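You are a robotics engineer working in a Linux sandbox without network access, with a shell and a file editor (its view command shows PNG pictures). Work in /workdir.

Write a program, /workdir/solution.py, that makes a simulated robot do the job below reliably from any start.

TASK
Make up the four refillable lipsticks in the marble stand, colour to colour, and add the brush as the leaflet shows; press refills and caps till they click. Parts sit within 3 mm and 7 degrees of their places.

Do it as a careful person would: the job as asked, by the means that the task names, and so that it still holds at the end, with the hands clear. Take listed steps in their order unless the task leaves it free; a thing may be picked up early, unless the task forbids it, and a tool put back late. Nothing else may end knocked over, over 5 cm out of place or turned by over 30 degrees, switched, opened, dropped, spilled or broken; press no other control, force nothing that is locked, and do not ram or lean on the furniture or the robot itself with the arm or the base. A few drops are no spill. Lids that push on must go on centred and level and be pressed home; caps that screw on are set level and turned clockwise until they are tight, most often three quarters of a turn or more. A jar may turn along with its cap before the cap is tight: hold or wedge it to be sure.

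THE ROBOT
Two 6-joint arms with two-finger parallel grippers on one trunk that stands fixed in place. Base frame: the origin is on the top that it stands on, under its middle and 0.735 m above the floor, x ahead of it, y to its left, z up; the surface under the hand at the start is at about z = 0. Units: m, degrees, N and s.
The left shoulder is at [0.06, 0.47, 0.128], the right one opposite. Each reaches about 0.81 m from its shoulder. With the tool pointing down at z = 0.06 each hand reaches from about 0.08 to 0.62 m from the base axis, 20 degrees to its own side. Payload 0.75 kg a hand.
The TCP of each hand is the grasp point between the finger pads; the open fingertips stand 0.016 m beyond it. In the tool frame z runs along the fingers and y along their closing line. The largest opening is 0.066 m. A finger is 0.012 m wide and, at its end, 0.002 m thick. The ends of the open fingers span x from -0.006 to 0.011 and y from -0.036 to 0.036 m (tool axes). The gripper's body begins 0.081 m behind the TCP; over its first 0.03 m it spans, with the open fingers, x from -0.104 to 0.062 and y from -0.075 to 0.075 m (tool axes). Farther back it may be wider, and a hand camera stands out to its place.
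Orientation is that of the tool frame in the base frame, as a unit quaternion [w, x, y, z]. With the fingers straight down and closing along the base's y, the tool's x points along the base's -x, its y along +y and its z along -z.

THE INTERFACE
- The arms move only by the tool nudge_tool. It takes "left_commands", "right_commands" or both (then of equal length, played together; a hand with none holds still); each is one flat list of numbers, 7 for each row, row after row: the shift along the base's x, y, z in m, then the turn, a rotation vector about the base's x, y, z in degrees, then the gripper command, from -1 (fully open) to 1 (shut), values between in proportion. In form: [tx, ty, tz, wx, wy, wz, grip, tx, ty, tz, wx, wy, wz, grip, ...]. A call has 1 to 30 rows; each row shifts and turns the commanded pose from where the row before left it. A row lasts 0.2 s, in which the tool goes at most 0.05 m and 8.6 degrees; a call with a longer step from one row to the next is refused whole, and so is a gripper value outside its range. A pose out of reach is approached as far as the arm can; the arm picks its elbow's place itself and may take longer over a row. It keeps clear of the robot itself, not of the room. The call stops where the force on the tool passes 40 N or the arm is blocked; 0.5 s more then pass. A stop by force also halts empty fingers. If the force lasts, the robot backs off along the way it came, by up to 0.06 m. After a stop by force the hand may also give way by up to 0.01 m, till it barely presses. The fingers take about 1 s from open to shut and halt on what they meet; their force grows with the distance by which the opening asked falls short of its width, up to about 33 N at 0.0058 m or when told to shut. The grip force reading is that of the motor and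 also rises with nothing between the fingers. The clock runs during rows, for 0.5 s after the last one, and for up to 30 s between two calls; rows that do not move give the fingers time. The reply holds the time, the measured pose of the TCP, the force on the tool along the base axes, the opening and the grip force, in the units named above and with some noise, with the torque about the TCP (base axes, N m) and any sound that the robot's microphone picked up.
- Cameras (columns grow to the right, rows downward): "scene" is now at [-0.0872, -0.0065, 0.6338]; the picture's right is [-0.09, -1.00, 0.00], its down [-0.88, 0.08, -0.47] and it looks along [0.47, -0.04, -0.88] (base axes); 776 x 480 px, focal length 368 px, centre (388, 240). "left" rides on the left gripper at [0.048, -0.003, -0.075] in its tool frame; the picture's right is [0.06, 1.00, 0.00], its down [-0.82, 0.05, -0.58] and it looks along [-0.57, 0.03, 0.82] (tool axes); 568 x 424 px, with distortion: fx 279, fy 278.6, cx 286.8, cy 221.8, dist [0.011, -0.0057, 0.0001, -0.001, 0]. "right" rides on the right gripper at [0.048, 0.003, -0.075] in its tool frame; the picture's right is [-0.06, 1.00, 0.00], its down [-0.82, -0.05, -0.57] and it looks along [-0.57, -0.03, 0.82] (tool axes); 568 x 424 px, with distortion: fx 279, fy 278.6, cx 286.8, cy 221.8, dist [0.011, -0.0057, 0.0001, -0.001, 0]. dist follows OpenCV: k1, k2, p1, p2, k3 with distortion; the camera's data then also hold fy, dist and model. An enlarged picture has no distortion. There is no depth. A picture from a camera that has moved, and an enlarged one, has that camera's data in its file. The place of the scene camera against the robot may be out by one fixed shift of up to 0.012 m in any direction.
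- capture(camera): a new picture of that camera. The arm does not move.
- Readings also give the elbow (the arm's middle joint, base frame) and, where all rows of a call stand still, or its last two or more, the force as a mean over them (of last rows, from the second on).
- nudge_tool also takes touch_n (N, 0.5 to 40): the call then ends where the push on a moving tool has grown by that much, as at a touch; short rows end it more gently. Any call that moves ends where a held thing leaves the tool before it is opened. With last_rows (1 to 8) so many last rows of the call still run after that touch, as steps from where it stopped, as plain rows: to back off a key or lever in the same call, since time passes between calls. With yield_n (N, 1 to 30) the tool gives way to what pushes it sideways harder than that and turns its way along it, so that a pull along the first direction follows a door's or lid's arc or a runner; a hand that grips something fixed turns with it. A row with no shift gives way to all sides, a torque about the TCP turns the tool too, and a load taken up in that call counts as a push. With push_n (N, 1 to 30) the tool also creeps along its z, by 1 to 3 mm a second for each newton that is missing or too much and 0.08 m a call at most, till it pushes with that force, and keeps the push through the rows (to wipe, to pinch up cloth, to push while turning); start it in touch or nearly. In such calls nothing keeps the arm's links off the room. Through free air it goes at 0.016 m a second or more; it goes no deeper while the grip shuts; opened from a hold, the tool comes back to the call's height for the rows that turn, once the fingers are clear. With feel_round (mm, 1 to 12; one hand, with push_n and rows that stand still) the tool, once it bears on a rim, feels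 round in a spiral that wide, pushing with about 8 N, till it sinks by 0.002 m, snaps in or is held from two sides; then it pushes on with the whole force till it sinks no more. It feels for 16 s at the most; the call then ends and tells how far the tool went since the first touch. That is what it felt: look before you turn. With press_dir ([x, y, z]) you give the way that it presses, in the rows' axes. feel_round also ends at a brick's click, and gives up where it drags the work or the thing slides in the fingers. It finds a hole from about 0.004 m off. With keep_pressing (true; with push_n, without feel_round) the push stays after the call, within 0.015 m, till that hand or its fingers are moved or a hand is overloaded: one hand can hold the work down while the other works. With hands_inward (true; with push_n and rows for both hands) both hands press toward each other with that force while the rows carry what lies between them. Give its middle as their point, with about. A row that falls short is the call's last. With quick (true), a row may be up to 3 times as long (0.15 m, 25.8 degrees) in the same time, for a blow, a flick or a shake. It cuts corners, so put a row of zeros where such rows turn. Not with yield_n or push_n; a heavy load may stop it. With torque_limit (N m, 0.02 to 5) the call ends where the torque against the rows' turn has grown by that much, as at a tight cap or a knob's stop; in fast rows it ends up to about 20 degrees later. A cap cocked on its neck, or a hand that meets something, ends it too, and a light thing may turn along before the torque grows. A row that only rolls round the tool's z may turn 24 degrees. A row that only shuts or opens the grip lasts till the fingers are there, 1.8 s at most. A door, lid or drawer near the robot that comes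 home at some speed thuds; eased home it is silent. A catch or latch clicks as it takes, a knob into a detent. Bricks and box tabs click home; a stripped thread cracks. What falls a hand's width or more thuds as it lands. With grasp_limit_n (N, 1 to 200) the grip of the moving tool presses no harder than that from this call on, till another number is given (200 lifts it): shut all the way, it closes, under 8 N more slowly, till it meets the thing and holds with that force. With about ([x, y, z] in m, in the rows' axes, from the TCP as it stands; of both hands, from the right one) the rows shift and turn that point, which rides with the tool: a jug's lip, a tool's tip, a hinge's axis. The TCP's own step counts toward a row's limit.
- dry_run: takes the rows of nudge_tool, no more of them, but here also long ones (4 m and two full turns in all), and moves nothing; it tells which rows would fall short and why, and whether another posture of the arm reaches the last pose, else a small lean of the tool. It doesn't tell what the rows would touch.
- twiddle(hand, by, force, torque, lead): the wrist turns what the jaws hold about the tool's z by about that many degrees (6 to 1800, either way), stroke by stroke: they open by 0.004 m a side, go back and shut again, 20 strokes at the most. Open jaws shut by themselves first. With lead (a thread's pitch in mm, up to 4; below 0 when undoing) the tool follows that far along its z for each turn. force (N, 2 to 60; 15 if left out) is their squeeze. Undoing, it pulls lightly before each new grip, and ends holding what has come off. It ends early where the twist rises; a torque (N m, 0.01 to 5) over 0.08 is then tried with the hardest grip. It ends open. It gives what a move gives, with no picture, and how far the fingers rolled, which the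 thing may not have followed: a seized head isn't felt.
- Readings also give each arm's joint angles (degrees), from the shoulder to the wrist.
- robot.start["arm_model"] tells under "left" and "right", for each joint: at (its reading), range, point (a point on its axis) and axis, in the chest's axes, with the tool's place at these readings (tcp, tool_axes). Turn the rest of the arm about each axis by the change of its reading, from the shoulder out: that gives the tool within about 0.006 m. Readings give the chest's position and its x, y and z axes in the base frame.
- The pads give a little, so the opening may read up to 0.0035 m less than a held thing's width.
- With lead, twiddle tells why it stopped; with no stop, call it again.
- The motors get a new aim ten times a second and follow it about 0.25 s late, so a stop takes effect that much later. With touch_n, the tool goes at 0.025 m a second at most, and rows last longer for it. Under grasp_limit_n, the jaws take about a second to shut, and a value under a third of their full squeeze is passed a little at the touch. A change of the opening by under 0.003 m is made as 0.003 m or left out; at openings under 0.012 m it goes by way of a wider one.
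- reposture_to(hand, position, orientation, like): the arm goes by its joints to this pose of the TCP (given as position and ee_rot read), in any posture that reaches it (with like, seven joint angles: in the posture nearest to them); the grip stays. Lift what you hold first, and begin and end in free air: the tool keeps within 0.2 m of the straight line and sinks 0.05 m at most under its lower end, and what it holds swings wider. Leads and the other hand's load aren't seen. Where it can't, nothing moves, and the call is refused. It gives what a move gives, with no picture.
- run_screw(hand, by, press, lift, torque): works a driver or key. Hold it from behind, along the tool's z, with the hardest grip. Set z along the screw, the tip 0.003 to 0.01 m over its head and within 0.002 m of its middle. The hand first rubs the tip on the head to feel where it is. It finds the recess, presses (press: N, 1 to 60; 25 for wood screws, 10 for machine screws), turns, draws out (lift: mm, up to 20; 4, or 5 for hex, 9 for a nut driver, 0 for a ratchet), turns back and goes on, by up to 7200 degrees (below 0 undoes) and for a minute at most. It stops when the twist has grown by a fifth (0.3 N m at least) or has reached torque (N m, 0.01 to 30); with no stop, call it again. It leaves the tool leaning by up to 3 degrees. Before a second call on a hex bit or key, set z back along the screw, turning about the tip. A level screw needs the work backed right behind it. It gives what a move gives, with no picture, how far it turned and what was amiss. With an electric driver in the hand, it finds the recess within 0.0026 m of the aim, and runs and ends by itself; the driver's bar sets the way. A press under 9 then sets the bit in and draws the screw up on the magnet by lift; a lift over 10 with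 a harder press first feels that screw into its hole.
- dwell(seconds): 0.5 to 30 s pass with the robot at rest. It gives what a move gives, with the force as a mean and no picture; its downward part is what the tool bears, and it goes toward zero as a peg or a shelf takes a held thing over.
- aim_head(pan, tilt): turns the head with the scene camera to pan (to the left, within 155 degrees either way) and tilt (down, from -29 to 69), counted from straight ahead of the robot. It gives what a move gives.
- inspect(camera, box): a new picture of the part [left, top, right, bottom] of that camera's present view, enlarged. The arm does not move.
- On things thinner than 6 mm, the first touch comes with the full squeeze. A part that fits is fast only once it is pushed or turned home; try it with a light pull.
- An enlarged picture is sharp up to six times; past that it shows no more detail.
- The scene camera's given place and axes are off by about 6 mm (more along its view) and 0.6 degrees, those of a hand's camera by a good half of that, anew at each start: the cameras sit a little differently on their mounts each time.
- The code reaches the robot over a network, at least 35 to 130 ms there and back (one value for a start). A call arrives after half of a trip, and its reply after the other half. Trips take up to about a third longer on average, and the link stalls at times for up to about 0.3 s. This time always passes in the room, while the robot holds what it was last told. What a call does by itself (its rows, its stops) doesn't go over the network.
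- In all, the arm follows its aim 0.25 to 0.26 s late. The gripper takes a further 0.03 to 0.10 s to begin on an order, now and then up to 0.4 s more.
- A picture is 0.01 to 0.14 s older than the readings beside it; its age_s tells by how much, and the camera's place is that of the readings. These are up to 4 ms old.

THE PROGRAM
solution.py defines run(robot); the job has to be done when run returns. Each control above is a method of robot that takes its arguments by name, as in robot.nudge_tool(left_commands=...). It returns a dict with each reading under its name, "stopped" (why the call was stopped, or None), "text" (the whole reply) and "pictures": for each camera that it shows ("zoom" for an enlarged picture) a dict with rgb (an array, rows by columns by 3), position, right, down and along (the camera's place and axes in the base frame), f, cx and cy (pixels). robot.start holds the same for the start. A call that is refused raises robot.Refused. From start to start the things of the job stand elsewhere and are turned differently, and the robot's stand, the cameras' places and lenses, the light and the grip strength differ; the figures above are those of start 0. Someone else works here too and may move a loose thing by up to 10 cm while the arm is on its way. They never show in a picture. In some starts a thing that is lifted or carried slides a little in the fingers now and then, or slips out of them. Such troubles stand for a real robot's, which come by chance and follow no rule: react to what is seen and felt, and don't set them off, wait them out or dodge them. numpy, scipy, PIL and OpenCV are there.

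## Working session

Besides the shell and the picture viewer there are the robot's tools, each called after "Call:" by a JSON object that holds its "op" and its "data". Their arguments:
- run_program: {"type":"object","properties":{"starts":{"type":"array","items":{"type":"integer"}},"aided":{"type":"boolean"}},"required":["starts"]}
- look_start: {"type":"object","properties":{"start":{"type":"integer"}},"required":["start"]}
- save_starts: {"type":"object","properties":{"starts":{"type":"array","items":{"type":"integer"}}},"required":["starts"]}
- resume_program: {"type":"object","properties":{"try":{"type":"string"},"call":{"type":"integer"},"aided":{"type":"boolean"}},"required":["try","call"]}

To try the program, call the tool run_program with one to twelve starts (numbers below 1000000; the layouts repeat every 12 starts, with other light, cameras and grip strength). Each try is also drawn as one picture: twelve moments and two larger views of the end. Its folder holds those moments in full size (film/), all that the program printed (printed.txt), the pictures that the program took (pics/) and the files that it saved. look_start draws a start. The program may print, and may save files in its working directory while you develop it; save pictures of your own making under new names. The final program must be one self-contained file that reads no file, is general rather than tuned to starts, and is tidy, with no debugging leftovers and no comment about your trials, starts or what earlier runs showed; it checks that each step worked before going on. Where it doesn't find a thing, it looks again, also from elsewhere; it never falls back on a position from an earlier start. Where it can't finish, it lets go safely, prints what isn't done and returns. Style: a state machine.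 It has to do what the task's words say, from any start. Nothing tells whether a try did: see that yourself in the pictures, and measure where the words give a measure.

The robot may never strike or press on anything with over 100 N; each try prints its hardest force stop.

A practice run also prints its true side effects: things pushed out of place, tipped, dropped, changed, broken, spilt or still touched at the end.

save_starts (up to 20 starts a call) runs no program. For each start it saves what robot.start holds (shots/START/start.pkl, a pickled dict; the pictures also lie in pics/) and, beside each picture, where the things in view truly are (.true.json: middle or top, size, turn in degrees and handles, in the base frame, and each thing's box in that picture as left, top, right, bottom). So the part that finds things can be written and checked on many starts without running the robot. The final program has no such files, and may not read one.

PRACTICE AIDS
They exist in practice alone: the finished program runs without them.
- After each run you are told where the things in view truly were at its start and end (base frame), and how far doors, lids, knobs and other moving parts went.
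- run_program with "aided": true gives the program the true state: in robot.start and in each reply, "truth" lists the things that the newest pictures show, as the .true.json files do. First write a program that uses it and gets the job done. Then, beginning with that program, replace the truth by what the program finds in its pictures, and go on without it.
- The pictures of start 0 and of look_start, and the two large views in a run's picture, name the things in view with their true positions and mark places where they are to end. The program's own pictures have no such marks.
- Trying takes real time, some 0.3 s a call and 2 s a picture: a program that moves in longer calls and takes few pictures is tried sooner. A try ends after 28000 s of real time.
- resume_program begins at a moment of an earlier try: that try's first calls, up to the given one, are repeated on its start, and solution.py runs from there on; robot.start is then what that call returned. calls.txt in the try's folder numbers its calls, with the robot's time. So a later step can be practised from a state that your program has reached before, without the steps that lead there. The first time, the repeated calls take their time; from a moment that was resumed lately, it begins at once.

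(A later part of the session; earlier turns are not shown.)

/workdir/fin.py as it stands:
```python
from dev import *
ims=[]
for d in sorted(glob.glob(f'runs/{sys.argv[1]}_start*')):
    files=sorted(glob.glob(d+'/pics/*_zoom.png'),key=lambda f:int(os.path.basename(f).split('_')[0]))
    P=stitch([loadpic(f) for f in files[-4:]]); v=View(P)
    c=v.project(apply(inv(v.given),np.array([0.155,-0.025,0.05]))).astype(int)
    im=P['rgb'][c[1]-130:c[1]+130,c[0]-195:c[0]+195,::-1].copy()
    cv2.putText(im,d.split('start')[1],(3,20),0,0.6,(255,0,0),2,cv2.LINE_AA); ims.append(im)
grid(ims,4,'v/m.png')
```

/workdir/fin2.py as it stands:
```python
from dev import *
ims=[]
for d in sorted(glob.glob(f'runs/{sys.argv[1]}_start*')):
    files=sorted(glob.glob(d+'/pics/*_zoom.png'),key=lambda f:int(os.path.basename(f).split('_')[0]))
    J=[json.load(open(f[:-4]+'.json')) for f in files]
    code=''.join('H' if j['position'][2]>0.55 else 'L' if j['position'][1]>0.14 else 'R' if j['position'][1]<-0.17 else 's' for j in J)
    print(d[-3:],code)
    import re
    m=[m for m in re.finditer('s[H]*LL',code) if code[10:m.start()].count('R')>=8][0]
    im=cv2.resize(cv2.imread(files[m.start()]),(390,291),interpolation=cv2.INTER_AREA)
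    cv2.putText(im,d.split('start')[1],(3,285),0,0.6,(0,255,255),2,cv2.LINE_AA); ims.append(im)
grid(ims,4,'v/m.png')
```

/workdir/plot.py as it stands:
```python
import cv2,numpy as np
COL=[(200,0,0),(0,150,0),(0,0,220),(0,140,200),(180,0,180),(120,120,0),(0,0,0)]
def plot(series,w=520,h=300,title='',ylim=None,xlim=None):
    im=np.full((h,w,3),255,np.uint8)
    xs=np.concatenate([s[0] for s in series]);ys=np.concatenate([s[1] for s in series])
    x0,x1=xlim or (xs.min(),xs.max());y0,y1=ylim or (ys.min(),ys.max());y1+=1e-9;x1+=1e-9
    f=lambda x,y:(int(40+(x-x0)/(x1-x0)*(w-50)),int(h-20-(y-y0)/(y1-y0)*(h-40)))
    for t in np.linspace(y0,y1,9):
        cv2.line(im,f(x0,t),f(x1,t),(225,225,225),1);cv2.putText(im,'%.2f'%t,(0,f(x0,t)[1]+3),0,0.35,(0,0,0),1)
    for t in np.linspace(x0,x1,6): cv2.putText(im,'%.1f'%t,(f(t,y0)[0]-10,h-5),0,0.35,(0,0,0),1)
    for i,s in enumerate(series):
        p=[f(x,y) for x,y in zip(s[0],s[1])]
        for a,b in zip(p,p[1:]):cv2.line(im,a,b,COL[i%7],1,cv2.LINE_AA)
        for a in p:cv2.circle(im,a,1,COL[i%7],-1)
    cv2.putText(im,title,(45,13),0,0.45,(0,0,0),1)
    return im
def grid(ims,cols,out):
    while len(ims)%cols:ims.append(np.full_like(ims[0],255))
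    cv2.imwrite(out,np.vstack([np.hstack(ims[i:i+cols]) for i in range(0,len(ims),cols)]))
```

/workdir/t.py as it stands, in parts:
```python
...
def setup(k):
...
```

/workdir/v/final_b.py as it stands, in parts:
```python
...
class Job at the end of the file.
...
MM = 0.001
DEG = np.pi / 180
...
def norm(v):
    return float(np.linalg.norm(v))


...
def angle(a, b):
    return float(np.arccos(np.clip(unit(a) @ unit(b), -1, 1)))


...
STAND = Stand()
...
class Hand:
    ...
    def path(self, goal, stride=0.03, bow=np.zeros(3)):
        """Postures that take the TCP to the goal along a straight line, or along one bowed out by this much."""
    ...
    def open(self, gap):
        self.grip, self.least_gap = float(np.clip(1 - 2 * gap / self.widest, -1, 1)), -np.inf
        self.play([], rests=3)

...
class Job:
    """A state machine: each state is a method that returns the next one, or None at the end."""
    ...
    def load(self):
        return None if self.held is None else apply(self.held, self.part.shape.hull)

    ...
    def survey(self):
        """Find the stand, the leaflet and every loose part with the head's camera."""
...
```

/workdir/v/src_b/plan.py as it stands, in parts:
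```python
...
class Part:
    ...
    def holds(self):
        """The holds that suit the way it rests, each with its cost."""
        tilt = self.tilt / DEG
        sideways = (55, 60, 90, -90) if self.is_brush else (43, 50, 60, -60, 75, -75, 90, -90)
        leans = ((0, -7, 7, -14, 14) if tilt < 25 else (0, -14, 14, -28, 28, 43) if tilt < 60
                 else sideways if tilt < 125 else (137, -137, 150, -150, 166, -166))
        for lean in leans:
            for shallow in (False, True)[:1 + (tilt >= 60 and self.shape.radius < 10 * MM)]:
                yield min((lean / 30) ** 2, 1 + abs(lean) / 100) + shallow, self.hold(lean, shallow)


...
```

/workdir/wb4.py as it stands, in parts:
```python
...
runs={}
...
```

```bash
cd /workdir && cat > wb5.py <<'EOF'
# whole first survey on recorded pictures, with the cast set to a given value
from t import *
from multiprocessing import Pool
from wb4 import runs
cv2.setNumThreads(1)
W={o[0]:o[3] for o in pickle.load(open('whites.pkl','rb'))}
class Head(Fake):
    Refused=ValueError
    def __init__(s,k,d,gain):
        super().__init__(k%12)
        fs=sorted(glob.glob(d+'/pics/*_zoom.png'),key=lambda f:int(os.path.basename(f).split('_')[0]))[:12]
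        s.tiles=[t for t in map(loadpic,fs) if t['position'][2]>0.55][:4]; s.n=0
        for t in s.tiles: t['rgb']=np.uint8(np.clip(t['rgb']*gain,0,255))
    def aim_head(s,**k): pass
    def inspect(s,**k):
        s.n+=1
        if s.n>4: raise StopIteration
        return {'pictures':{'zoom':s.tiles[s.n-1]}}
def one(a):
    k,cast,g=a
    gain=np.ones(3) if cast is None else np.array([1-cast,1,1+cast])/W[k]*g
    J=Job(Head(k,runs[k],gain)); J.park=lambda:None; t0=time.time()
    try: J.survey()
    except StopIteration: pass
    R=setup(k%12).table; T=J.table
    if T.stand is None: return a,'NO STAND'
    off=(T.stand-R.stand)[:2,3]
    bad=[p.name+('?' if p.pose is None else '!') for p,q in zip(T.parts,R.parts) if p.pose is None or norm((p.middle-q.middle)[:2]-off)>0.015]
    e='none' if T.easel is None else '%.0fmm %.0fdeg'%(norm((T.easel-R.easel)[:2,3]-off)/MM,angle(T.easel[:3,0],R.easel[:3,0])/DEG)
    return a,'stand %.0fmm %.0fdeg easel %s white %s bad %s %.0fs'%(norm(off)/MM,angle(T.stand[:3,0],R.stand[:3,0])/DEG,e,np.array(J.head_white),bad,time.time()-t0)
if __name__=='__main__':
    jobs=[(206,None,1),(36,None,1)]+[(k,c,g) for k in (100,103,105,110,207,213) for c,g in ((0.1,1),(0.14,1.05),(-0.1,1),(-0.14,1.05))]
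    with Pool(2) as p:
        for r in p.imap(one,jobs): print(*r,flush=True)
EOF
time OMP_NUM_THREADS=1 python3 wb5.py
```

```text
(206, None, 1) stand 9mm 1deg easel 6mm 0deg white [0.88 1.   1.12] bad [] 42s
(36, None, 1) stand 7mm 0deg easel 4mm 0deg white [0.96 0.99 1.06] bad [] 31s
(100, 0.1, 1) stand 15mm 0deg easel 4mm 1deg white [0.9 1.  1.1] bad [] 41s
(100, 0.14, 1.05) stand 15mm 0deg easel 4mm 1deg white [0.86 1.   1.14] bad [] 38s
(100, -0.1, 1) stand 15mm 0deg easel 4mm 1deg white [1.1 1.  0.9] bad [] 20s
(100, -0.14, 1.05) stand 15mm 0deg easel 4mm 1deg white [1.14 1.   0.86] bad [] 30s
(103, 0.1, 1) stand 20mm 0deg easel 6mm 1deg white [0.9 1.  1.1] bad [] 35s
(103, 0.14, 1.05) stand 20mm 0deg easel 6mm 1deg white [0.86 1.   1.14] bad [] 33s
(103, -0.1, 1) stand 20mm 0deg easel 6mm 1deg white [1.1 1.  0.9] bad [] 39s
(103, -0.14, 1.05) stand 20mm 0deg easel 6mm 1deg white [1.14 1.   0.86] bad [] 39s
(105, 0.1, 1) stand 9mm 0deg easel 8mm 1deg white [0.9 1.  1.1] bad [] 37s
(105, 0.14, 1.05) stand 9mm 0deg easel 8mm 1deg white [0.86 1.   1.14] bad [] 50s
(105, -0.1, 1) stand 9mm 0deg easel 8mm 1deg white [1.1 1.  0.9] bad [] 27s
(105, -0.14, 1.05) stand 9mm 0deg easel 8mm 1deg white [1.14 1.   0.86] bad [] 29s
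(110, 0.1, 1) stand 9mm 0deg easel 5mm 0deg white [0.9 1.  1.1] bad [] 27s
(110, 0.14, 1.05) stand 9mm 0deg easel 5mm 0deg white [0.86 1.   1.14] bad [] 31s
(110, -0.1, 1) stand 9mm 0deg easel 5mm 0deg white [1.1 1.  0.9] bad [] 24s
(110, -0.14, 1.05) stand 9mm 0deg easel 5mm 0deg white [1.14 1.   0.86] bad [] 18s
(207, 0.1, 1) stand 11mm 0deg easel 5mm 0deg white [0.9 1.  1.1] bad [] 35s
(207, 0.14, 1.05) stand 11mm 0deg easel 5mm 0deg white [0.86 1.   1.14] bad [] 41s
(207, -0.1, 1) stand 11mm 0deg easel 5mm 0deg white [1.1 1.  0.9] bad [] 26s
(207, -0.14, 1.05) stand 11mm 0deg easel 5mm 0deg white [1.14 1.   0.86] bad [] 24s
(213, 0.1, 1) stand 5mm 0deg easel 6mm 1deg white [0.9 1.  1.1] bad [] 26s
(213, 0.14, 1.05) stand 5mm 0deg easel 6mm 1deg white [0.86 1.   1.14] bad [] 32s
(213, -0.1, 1) stand 5mm 0deg easel 6mm 1deg white [1.1 1.  0.9] bad [] 25s
(213, -0.14, 1.05) stand 5mm 0deg easel 6mm 1deg white [1.14 1.   0.86] bad [] 36s
real	7m18.317s
user	13m35.447s
sys	0m5.741s
```

```bash
cd /workdir && python3 fin.py 031 && cp v/m.png v/m_end.png && sed -i "s/^for d in sorted(glob.glob(f'runs\/{sys.argv\[1\]}_start\*')):/for d in [d for d in sorted(glob.glob(f'runs\/{sys.argv[1]}_start*')) if len(os.listdir(d+'\/pics'))>100]:/" fin2.py && python3 fin2.py 031 && cp v/m.png v/m_pre.png
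```

```text
205 LRHHHHssLLLsssLLLsssLLLsssLLLsssRRRsssRRRsssRRRsssRRRsssLLLssLLLsssLLLsssLLLsssRRRssRHHHH
207 LRHHHHssLLLsssLLLsssLLLsssLLLsLLRRRsssRRRsssRRRsssRRRsssLLLssLLLsssLLLsssLLLsssRRRsssHHHH
208 LRHHHHssLLLsssLHHHHLLLLsssLLLsssLLLsssRRRsssRRRsssRRRsssRRRsssLLLsssLLLsssLLLsssLLLsssRRRssRHHHH
209 LRHHHHssLLLsssLLLsssLLLsssLLLsssRRRsssRRRsssRRRsssRRRsssLLLssLLLsssLLLsssLLLsssRRRssRHHHH
210 LRHHHHssLLLsssLLLsssLLLsssLLHHHHLLLLsssRRRsssRRRsssRRRsssRRRsssLLLssLLLsssLLLsssLLLsssRRRssRHHHH
211 LRHHHHssLLLsssLLLsssLLLsssLLLsssRRRsssRRRsssRRRsssRRRsssLLLsssLLLsssLLLsssLLLsssRRRssssssHHHH
212 LRHHHHssLLLsssLLLsssLLLsssLLLsssRRRsssRRRsssRRRsssRRRsssLLLssLLLsssLLLsssLLLsssRRRssRHHHH
213 LRHHHHssLLLsssLLLsssLLLsssLLLsssRRRsssRRRsssRRRsssRRRsssLLLsssLLHHHHLLLLsssLLLsssLLLsssRRRsRRHHHH
214 LRHHHHssLLLsssLLLsssLLLsssLLLsssRRRsssRRRsssRRRsssRRRsssLLLssLLLsssLLLsssLLLsssRRRssRHHHH
215 LRHHHHssLHHHHLLLssssssLLLsssLLLsssLLLsssRRRsssRRRsssRRRsssRRRsssLLLLsssLLLsssLLLsssLLLsssRRRsssHHHH
t36 LRHHHHssLLLsssLLLsssLLLsssLLLsssRRRsssRRRsssRRRsssRRRsssLLLsssLLLsssLLLsssLLLsssRRRsssssssssRHHHH
```

View /workdir/v/m_end.png

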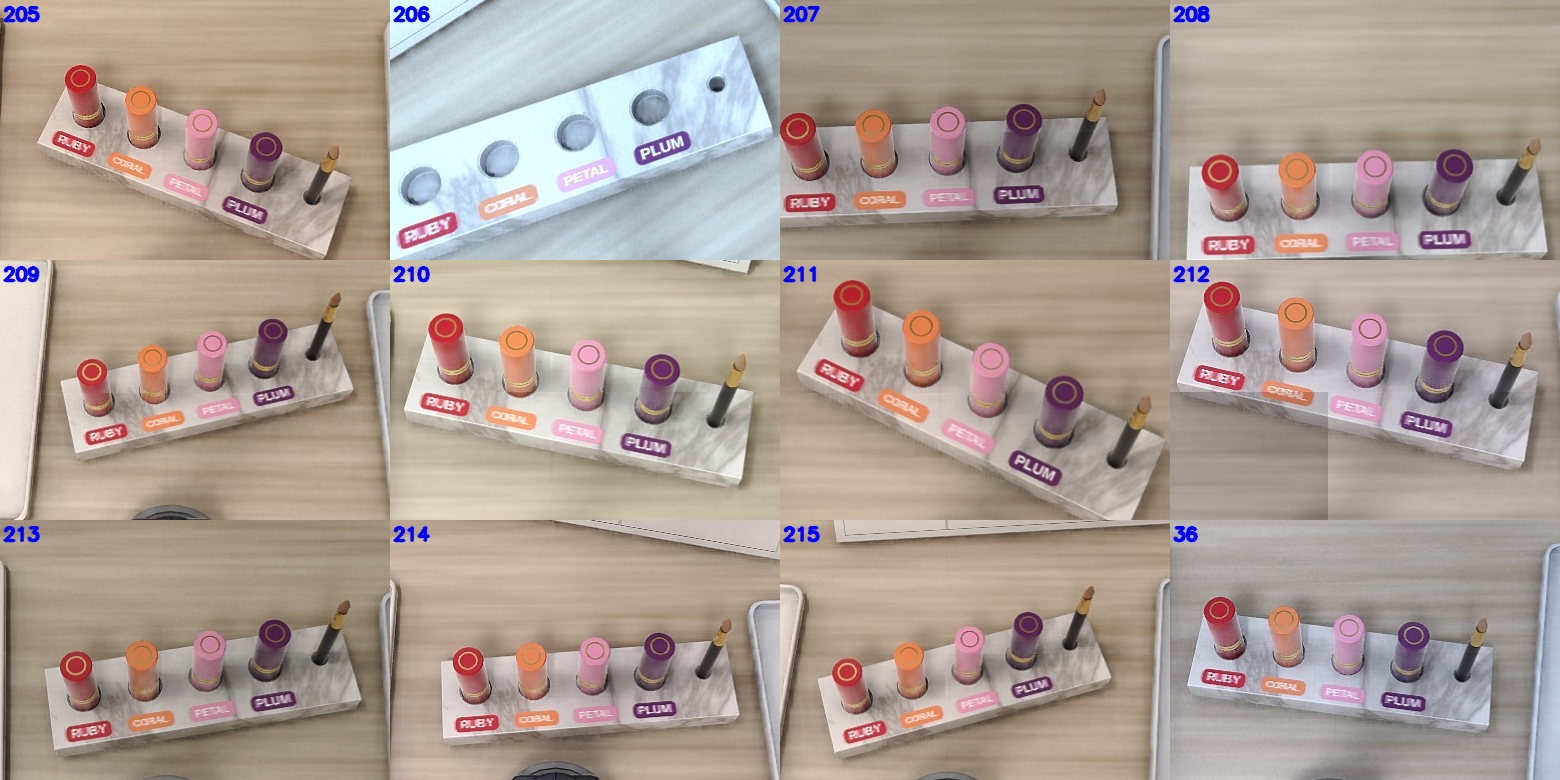

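View /workdir/v/m_pre.png

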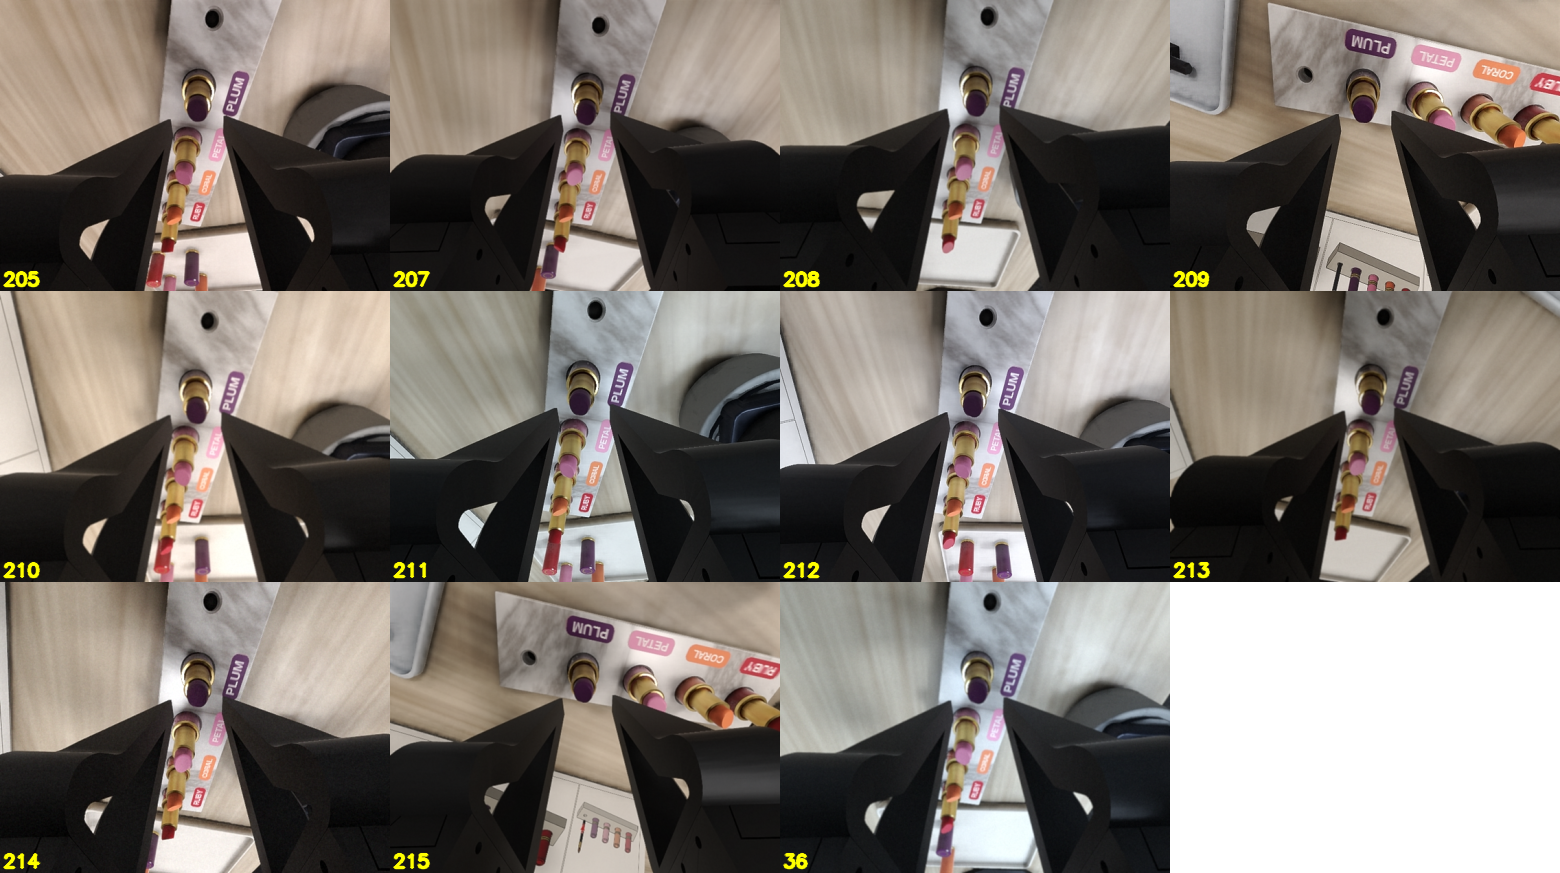

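Call:
{"op": "save_starts", "data": {"starts": [300,301,302,303,304,305,306,307,308,309,310,311,312,313,314,315,316,317,318,319]}}

```text
shots/300: start.pkl, pics/000_scene.true.json, pics/000_right.true.json, pics/000_left.true.json
shots/301: start.pkl, pics/000_scene.true.json, pics/000_right.true.json, pics/000_left.true.json
shots/302: start.pkl, pics/000_scene.true.json, pics/000_right.true.json, pics/000_left.true.json
shots/303: start.pkl, pics/000_scene.true.json, pics/000_right.true.json, pics/000_left.true.json
shots/304: start.pkl, pics/000_scene.true.json, pics/000_right.true.json, pics/000_left.true.json
shots/305: start.pkl, pics/000_scene.true.json, pics/000_right.true.json, pics/000_left.true.json
shots/306: start.pkl, pics/000_scene.true.json, pics/000_right.true.json, pics/000_left.true.json
shots/307: start.pkl, pics/000_scene.true.json, pics/000_right.true.json, pics/000_left.true.json
shots/308: start.pkl, pics/000_scene.true.json, pics/000_right.true.json, pics/000_left.true.json
shots/309: start.pkl, pics/000_scene.true.json, pics/000_right.true.json, pics/000_left.true.json
shots/310: start.pkl, pics/000_scene.true.json, pics/000_right.true.json, pics/000_left.true.json
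shots/311: start.pkl, pics/000_scene.true.json, pics/000_right.true.json, pics/000_left.true.json
shots/312: start.pkl, pics/000_scene.true.json, pics/000_right.true.json, pics/000_left.true.json
shots/313: start.pkl, pics/000_scene.true.json, pics/000_right.true.json, pics/000_left.true.json
shots/314: start.pkl, pics/000_scene.true.json, pics/000_right.true.json, pics/000_left.true.json
shots/315: start.pkl, pics/000_scene.true.json, pics/000_right.true.json, pics/000_left.true.json
shots/316: start.pkl, pics/000_scene.true.json, pics/000_right.true.json, pics/000_left.true.json
shots/317: start.pkl, pics/000_scene.true.json, pics/000_right.true.json, pics/000_left.true.json
shots/318: start.pkl, pics/000_scene.true.json, pics/000_right.true.json, pics/000_left.true.json
shots/319: start.pkl, pics/000_scene.true.json, pics/000_right.true.json, pics/000_left.true.json
```

Call:
{"op": "save_starts", "data": {"starts": [320,321,322,323,324,325,326,327,328,329,330,331,332,333,334,335,336,337,338,339]}}

```text
shots/320: start.pkl, pics/000_scene.true.json, pics/000_right.true.json, pics/000_left.true.json
shots/321: start.pkl, pics/000_scene.true.json, pics/000_right.true.json, pics/000_left.true.json
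shots/322: start.pkl, pics/000_scene.true.json, pics/000_right.true.json, pics/000_left.true.json
shots/323: start.pkl, pics/000_scene.true.json, pics/000_right.true.json, pics/000_left.true.json
shots/324: start.pkl, pics/000_scene.true.json, pics/000_right.true.json, pics/000_left.true.json
shots/325: start.pkl, pics/000_scene.true.json, pics/000_right.true.json, pics/000_left.true.json
shots/326: start.pkl, pics/000_scene.true.json, pics/000_right.true.json, pics/000_left.true.json
shots/327: start.pkl, pics/000_scene.true.json, pics/000_right.true.json, pics/000_left.true.json
shots/328: start.pkl, pics/000_scene.true.json, pics/000_right.true.json, pics/000_left.true.json
shots/329: start.pkl, pics/000_scene.true.json, pics/000_right.true.json, pics/000_left.true.json
shots/330: start.pkl, pics/000_scene.true.json, pics/000_right.true.json, pics/000_left.true.json
shots/331: start.pkl, pics/000_scene.true.json, pics/000_right.true.json, pics/000_left.true.json
shots/332: start.pkl, pics/000_scene.true.json, pics/000_right.true.json, pics/000_left.true.json
shots/333: start.pkl, pics/000_scene.true.json, pics/000_right.true.json, pics/000_left.true.json
shots/334: start.pkl, pics/000_scene.true.json, pics/000_right.true.json, pics/000_left.true.json
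shots/335: start.pkl, pics/000_scene.true.json, pics/000_right.true.json, pics/000_left.true.json
shots/336: start.pkl, pics/000_scene.true.json, pics/000_right.true.json, pics/000_left.true.json
shots/337: start.pkl, pics/000_scene.true.json, pics/000_right.true.json, pics/000_left.true.json
shots/338: start.pkl, pics/000_scene.true.json, pics/000_right.true.json, pics/000_left.true.json
shots/339: start.pkl, pics/000_scene.true.json, pics/000_right.true.json, pics/000_left.true.json
```

Call:
{"op": "save_starts", "data": {"starts": [340,341,342,343,344,345,346,347,348,349,350,351,352,353,354,355,356,357,358,359]}}

```text
shots/340: start.pkl, pics/000_scene.true.json, pics/000_right.true.json, pics/000_left.true.json
shots/341: start.pkl, pics/000_scene.true.json, pics/000_right.true.json, pics/000_left.true.json
shots/342: start.pkl, pics/000_scene.true.json, pics/000_right.true.json, pics/000_left.true.json
shots/343: start.pkl, pics/000_scene.true.json, pics/000_right.true.json, pics/000_left.true.json
shots/344: start.pkl, pics/000_scene.true.json, pics/000_right.true.json, pics/000_left.true.json
shots/345: start.pkl, pics/000_scene.true.json, pics/000_right.true.json, pics/000_left.true.json
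shots/346: start.pkl, pics/000_scene.true.json, pics/000_right.true.json, pics/000_left.true.json
shots/347: start.pkl, pics/000_scene.true.json, pics/000_right.true.json, pics/000_left.true.json
shots/348: start.pkl, pics/000_scene.true.json, pics/000_right.true.json, pics/000_left.true.json
shots/349: start.pkl, pics/000_scene.true.json, pics/000_right.true.json, pics/000_left.true.json
shots/350: start.pkl, pics/000_scene.true.json, pics/000_right.true.json, pics/000_left.true.json
shots/351: start.pkl, pics/000_scene.true.json, pics/000_right.true.json, pics/000_left.true.json
shots/352: start.pkl, pics/000_scene.true.json, pics/000_right.true.json, pics/000_left.true.json
shots/353: start.pkl, pics/000_scene.true.json, pics/000_right.true.json, pics/000_left.true.json
shots/354: start.pkl, pics/000_scene.true.json, pics/000_right.true.json, pics/000_left.true.json
shots/355: start.pkl, pics/000_scene.true.json, pics/000_right.true.json, pics/000_left.true.json
shots/356: start.pkl, pics/000_scene.true.json, pics/000_right.true.json, pics/000_left.true.json
shots/357: start.pkl, pics/000_scene.true.json, pics/000_right.true.json, pics/000_left.true.json
shots/358: start.pkl, pics/000_scene.true.json, pics/000_right.true.json, pics/000_left.true.json
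shots/359: start.pkl, pics/000_scene.true.json, pics/000_right.true.json, pics/000_left.true.json
```

Call:
{"op": "save_starts", "data": {"starts": [360,361,362,363,364,365,366,367,368,369,370,371,372,373,374,375,376,377,378,379]}}

```text
shots/360: start.pkl, pics/000_scene.true.json, pics/000_right.true.json, pics/000_left.true.json
shots/361: start.pkl, pics/000_scene.true.json, pics/000_right.true.json, pics/000_left.true.json
shots/362: start.pkl, pics/000_scene.true.json, pics/000_right.true.json, pics/000_left.true.json
shots/363: start.pkl, pics/000_scene.true.json, pics/000_right.true.json, pics/000_left.true.json
shots/364: start.pkl, pics/000_scene.true.json, pics/000_right.true.json, pics/000_left.true.json
shots/365: start.pkl, pics/000_scene.true.json, pics/000_right.true.json, pics/000_left.true.json
shots/366: start.pkl, pics/000_scene.true.json, pics/000_right.true.json, pics/000_left.true.json
shots/367: start.pkl, pics/000_scene.true.json, pics/000_right.true.json, pics/000_left.true.json
shots/368: start.pkl, pics/000_scene.true.json, pics/000_right.true.json, pics/000_left.true.json
shots/369: start.pkl, pics/000_scene.true.json, pics/000_right.true.json, pics/000_left.true.json
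shots/370: start.pkl, pics/000_scene.true.json, pics/000_right.true.json, pics/000_left.true.json
shots/371: start.pkl, pics/000_scene.true.json, pics/000_right.true.json, pics/000_left.true.json
shots/372: start.pkl, pics/000_scene.true.json, pics/000_right.true.json, pics/000_left.true.json
shots/373: start.pkl, pics/000_scene.true.json, pics/000_right.true.json, pics/000_left.true.json
shots/374: start.pkl, pics/000_scene.true.json, pics/000_right.true.json, pics/000_left.true.json
shots/375: start.pkl, pics/000_scene.true.json, pics/000_right.true.json, pics/000_left.true.json
shots/376: start.pkl, pics/000_scene.true.json, pics/000_right.true.json, pics/000_left.true.json
shots/377: start.pkl, pics/000_scene.true.json, pics/000_right.true.json, pics/000_left.true.json
shots/378: start.pkl, pics/000_scene.true.json, pics/000_right.true.json, pics/000_left.true.json
shots/379: start.pkl, pics/000_scene.true.json, pics/000_right.true.json, pics/000_left.true.json
```

Call:
{"op": "save_starts", "data": {"starts": [380,381,382,383,384,385,386,387,388,389,390,391,392,393,394,395,396,397,398,399]}}

```text
shots/380: start.pkl, pics/000_scene.true.json, pics/000_right.true.json, pics/000_left.true.json
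shots/381: start.pkl, pics/000_scene.true.json, pics/000_right.true.json, pics/000_left.true.json
shots/382: start.pkl, pics/000_scene.true.json, pics/000_right.true.json, pics/000_left.true.json
shots/383: start.pkl, pics/000_scene.true.json, pics/000_right.true.json, pics/000_left.true.json
shots/384: start.pkl, pics/000_scene.true.json, pics/000_right.true.json, pics/000_left.true.json
shots/385: start.pkl, pics/000_scene.true.json, pics/000_right.true.json, pics/000_left.true.json
shots/386: start.pkl, pics/000_scene.true.json, pics/000_right.true.json, pics/000_left.true.json
shots/387: start.pkl, pics/000_scene.true.json, pics/000_right.true.json, pics/000_left.true.json
shots/388: start.pkl, pics/000_scene.true.json, pics/000_right.true.json, pics/000_left.true.json
shots/389: start.pkl, pics/000_scene.true.json, pics/000_right.true.json, pics/000_left.true.json
shots/390: start.pkl, pics/000_scene.true.json, pics/000_right.true.json, pics/000_left.true.json
shots/391: start.pkl, pics/000_scene.true.json, pics/000_right.true.json, pics/000_left.true.json
shots/392: start.pkl, pics/000_scene.true.json, pics/000_right.true.json, pics/000_left.true.json
shots/393: start.pkl, pics/000_scene.true.json, pics/000_right.true.json, pics/000_left.true.json
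shots/394: start.pkl, pics/000_scene.true.json, pics/000_right.true.json, pics/000_left.true.json
shots/395: start.pkl, pics/000_scene.true.json, pics/000_right.true.json, pics/000_left.true.json
shots/396: start.pkl, pics/000_scene.true.json, pics/000_right.true.json, pics/000_left.true.json
shots/397: start.pkl, pics/000_scene.true.json, pics/000_right.true.json, pics/000_left.true.json
shots/398: start.pkl, pics/000_scene.true.json, pics/000_right.true.json, pics/000_left.true.json
shots/399: start.pkl, pics/000_scene.true.json, pics/000_right.true.json, pics/000_left.true.json
```

```bash
cd /workdir && cat > ex.py <<'EOF'
from dev import *
def stats(f):
    im=cv2.imread(f)[...,::-1].astype(np.float32); c=im[::2,::2].reshape(-1,3)+1
    ok=c[c.max(1)<250]; top=ok[ok.min(1)>=np.percentile(ok.min(1),90)]
    w=np.median(top/top.mean(1,keepdims=True),0)
    g=im.mean(2); lap=np.abs(cv2.Laplacian(g,cv2.CV_32F))
    g1=cv2.GaussianBlur(g,(0,0),1.5)
    gr=lambda a:np.hypot(cv2.Sobel(a,cv2.CV_32F,1,0),cv2.Sobel(a,cv2.CV_32F,0,1))
    sharp=np.percentile(gr(g),99.7)/np.percentile(gr(g1),99.7)
    return [(w[2]-w[0])/2,w[1]-1,np.percentile(g,75),(c.max(1)>=250).mean(),np.median(lap),sharp]
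ks=list(range(300,400))
D={k:np.array([stats(f'shots/{k}/pics/000_{c}.png') for c in ('scene','left','right')]) for k in ks}
old={int(d.split('start')[1]):d for d in sorted(glob.glob('runs/0[23][0-9]_start*')) if int(d[5:8])>=29}
O={k:np.array([stats(f'{d}/pics/000_{c}.png') for c in ('scene','left','right')]) for k,d in old.items()}
np.set_printoptions(precision=3)
for ci,cn in enumerate(('scene','left','right')):
  for j,n in enumerate(('blue','green','bright','clip','noise','sharp')):
    o=sorted(ks,key=lambda k:D[k][ci,j]); v=[O[k][ci,j] for k in O]
    print(cn,n,'tested %.3f..%.3f'%(min(v),max(v)),'| low',[(k,round(float(D[k][ci,j]),3)) for k in o[:2]],'high',[(k,round(float(D[k][ci,j]),3)) for k in o[-2:]])
EOF
python3 ex.py
```

```text
scene blue tested -0.069..0.063 | low [(358, -0.059), (339, -0.052)] high [(317, 0.039), (393, 0.039)]
scene green tested -0.014..0.016 | low [(300, -0.016), (314, -0.015)] high [(381, 0.017), (377, 0.018)]
scene bright tested 140.000..218.000 | low [(375, 124.0), (386, 129.0)] high [(306, 201.333), (356, 211.333)]
scene clip tested 0.000..0.187 | low [(325, 0.0), (375, 0.0)] high [(319, 0.109), (356, 0.112)]
scene noise tested 3.000..7.333 | low [(371, 2.667), (306, 3.0)] high [(354, 7.0), (307, 7.333)]
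scene sharp tested 1.940..2.765 | low [(324, 1.936), (305, 1.982)] high [(377, 2.636), (318, 2.664)]
left blue tested -0.063..0.068 | low [(347, -0.081), (330, -0.068)] high [(371, 0.057), (388, 0.061)]
left green tested -0.023..0.030 | low [(357, -0.028), (338, -0.014)] high [(342, 0.019), (321, 0.021)]
left bright tested 159.333..211.333 | low [(366, 138.667), (315, 139.0)] high [(365, 222.0), (305, 227.333)]
left clip tested 0.000..0.083 | low [(300, 0.0), (301, 0.0)] high [(319, 0.146), (365, 0.151)]
left noise tested 1.667..5.333 | low [(326, 1.667), (376, 1.667)] high [(378, 5.333), (374, 5.667)]
left sharp tested 1.561..2.246 | low [(390, 1.474), (399, 1.485)] high [(312, 2.236), (381, 2.239)]
right blue tested -0.050..0.069 | low [(376, -0.092), (353, -0.087)] high [(327, 0.031), (390, 0.036)]
right green tested -0.012..0.010 | low [(353, -0.017), (376, -0.015)] high [(361, 0.018), (360, 0.02)]
right bright tested 142.333..213.667 | low [(376, 130.667), (378, 131.0)] high [(338, 221.0), (346, 240.0)]
right clip tested 0.000..0.138 | low [(300, 0.0), (301, 0.0)] high [(338, 0.178), (346, 0.306)]
right noise tested 1.667..5.000 | low [(352, 1.667), (353, 1.667)] high [(397, 5.333), (355, 5.333)]
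right sharp tested 1.479..2.278 | low [(352, 1.515), (328, 1.546)] high [(321, 2.358), (393, 2.368)]
```

```bash
cd /workdir && sed -i 's/leans = ((0, -7, 7, -14, 14) if tilt < 25/leans = ((0, -7, 7, -14) if tilt < 25/' src/plan.py && diff -r src v/src_b; cat src/devlog.py; ./build.sh src/devlog.py && echo built
```

```text
diff -r src/plan.py v/src_b/plan.py
102c102
<         leans = ((0, -7, 7, -14) if tilt < 25 else (0, -14, 14, -28, 28, 43) if tilt < 60
---
>         leans = ((0, -7, 7, -14, 14) if tilt < 25 else (0, -14, 14, -28, 28, 43) if tilt < 60
diff -r src/vision.py v/src_b/vision.py
3,4c3
< # colours of white, from bluish to yellowish, that are tried on a camera whose cast isn't known yet
< WHITES = [(1 - cast, 1, 1 + cast) for cast in (0, 0.05, -0.05, 0.1, -0.1, 0.15, -0.15)]
---
> WHITES = ((1, 1, 1), (0.95, 1, 1.05), (1.05, 1, 0.95))        # tried on a camera whose colour cast isn't known yet

import pickle, time
np.set_printoptions(precision=1, suppress=True, linewidth=250, formatter={'float_kind': lambda v: '%.1f' % v})
U = np.array([MM, MM, MM, DEG, DEG, DEG])
LOG = open('log.txt', 'w'); RECS = []; T0 = time.time()
def log(job, tag, *things, view=None, T=None):
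    hand = job.hand or job.table.hands[0]
    text = '%d %.0f %s %s' % (job.robot.n, job.robot.clock, tag, ' '.join(str(t) for t in things))
    if view is not None:
        RECS.append(dict(tag=tag, n=job.robot.last_pic, hand=hand.name, part=(things[0] if tag == 'check' else job.part and job.part.name), T=T, tool=hand.tool, reading=hand.reading, mount=hand.mount, gap=hand.gap, white=hand.white,
                         held=job.held, stand=job.table.stand, ground=view.ground, hidden=np.packbits(view.hidden), truth=job.robot.truth, text=text,
                         parts=[(p.name, p.pose, p.seated) for p in job.table.parts]))
    LOG.write(text + '\n'); LOG.flush()
class Counted:
    def __init__(self, robot): self.r, self.n, self.start, self.clock, self.last_pic, self.truth = robot, 0, robot.start, 0, 0, None
    def __getattr__(self, name):
        f = getattr(self.r, name)
        if name == 'Refused': return f
        def call(**k):
            r = f(**k); self.n += 1; self.clock = r.get('clock', self.clock)
            if r.get('pictures'): self.last_pic, self.truth = self.n, r.get('truth')
            heard = [l for l in r['text'].split('\n') if name != 'inspect' and not l.startswith(('clock', 'left_', 'right_', 'chest', 'head ')) and 'allow a turn' not in l and 'stops so far' not in l]
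            if r.get('stopped') or heard: LOG.write('%d ! %s %s\n' % (self.n, r.get('stopped'), heard))
            return r
        return call
_run = run
def run(robot):
    try: _run(Counted(robot))
    finally:
        for r in RECS: r['hidden'] = __import__('zlib').compress(r['hidden'].tobytes())
        pickle.dump(RECS, open('recs.pkl', 'wb')); pickle.dump((MOVES, PLAYS), open('moves.pkl', 'wb')); print('real %.0f s' % (time.time() - T0))

MOVES = []
_follow = Hand.follow
def follow(self, postures, **k):
    rec = dict(n=self.robot.n, hand=self.name, q0=self.q, way0=self.way, want=postures[-1], count=len(postures), friction=self.friction.copy(), slack=self.slack(postures[-1]), f0=self.force, path=np.array(postures))
    try: _follow(self, postures, **k)
    finally: MOVES.append(dict(rec, q1=self.q, way1=self.way, f1=self.force, J=self.chain.forward(self.q)[1]))
Hand.follow = follow
_play = Hand.play
PLAYS = []
def play(self, steps, *a, **k):
    rec = dict(n=self.robot.n, hand=self.name, steps=np.array(steps), q0=self.q, T0=self.reading)
    try: _play(self, steps, *a, **k)
    finally: PLAYS.append(dict(rec, q1=self.q, T1=self.reading, f=self.force, stopped=self.reply['stopped'], gap=self.gap))
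Hand.play = play
built
```

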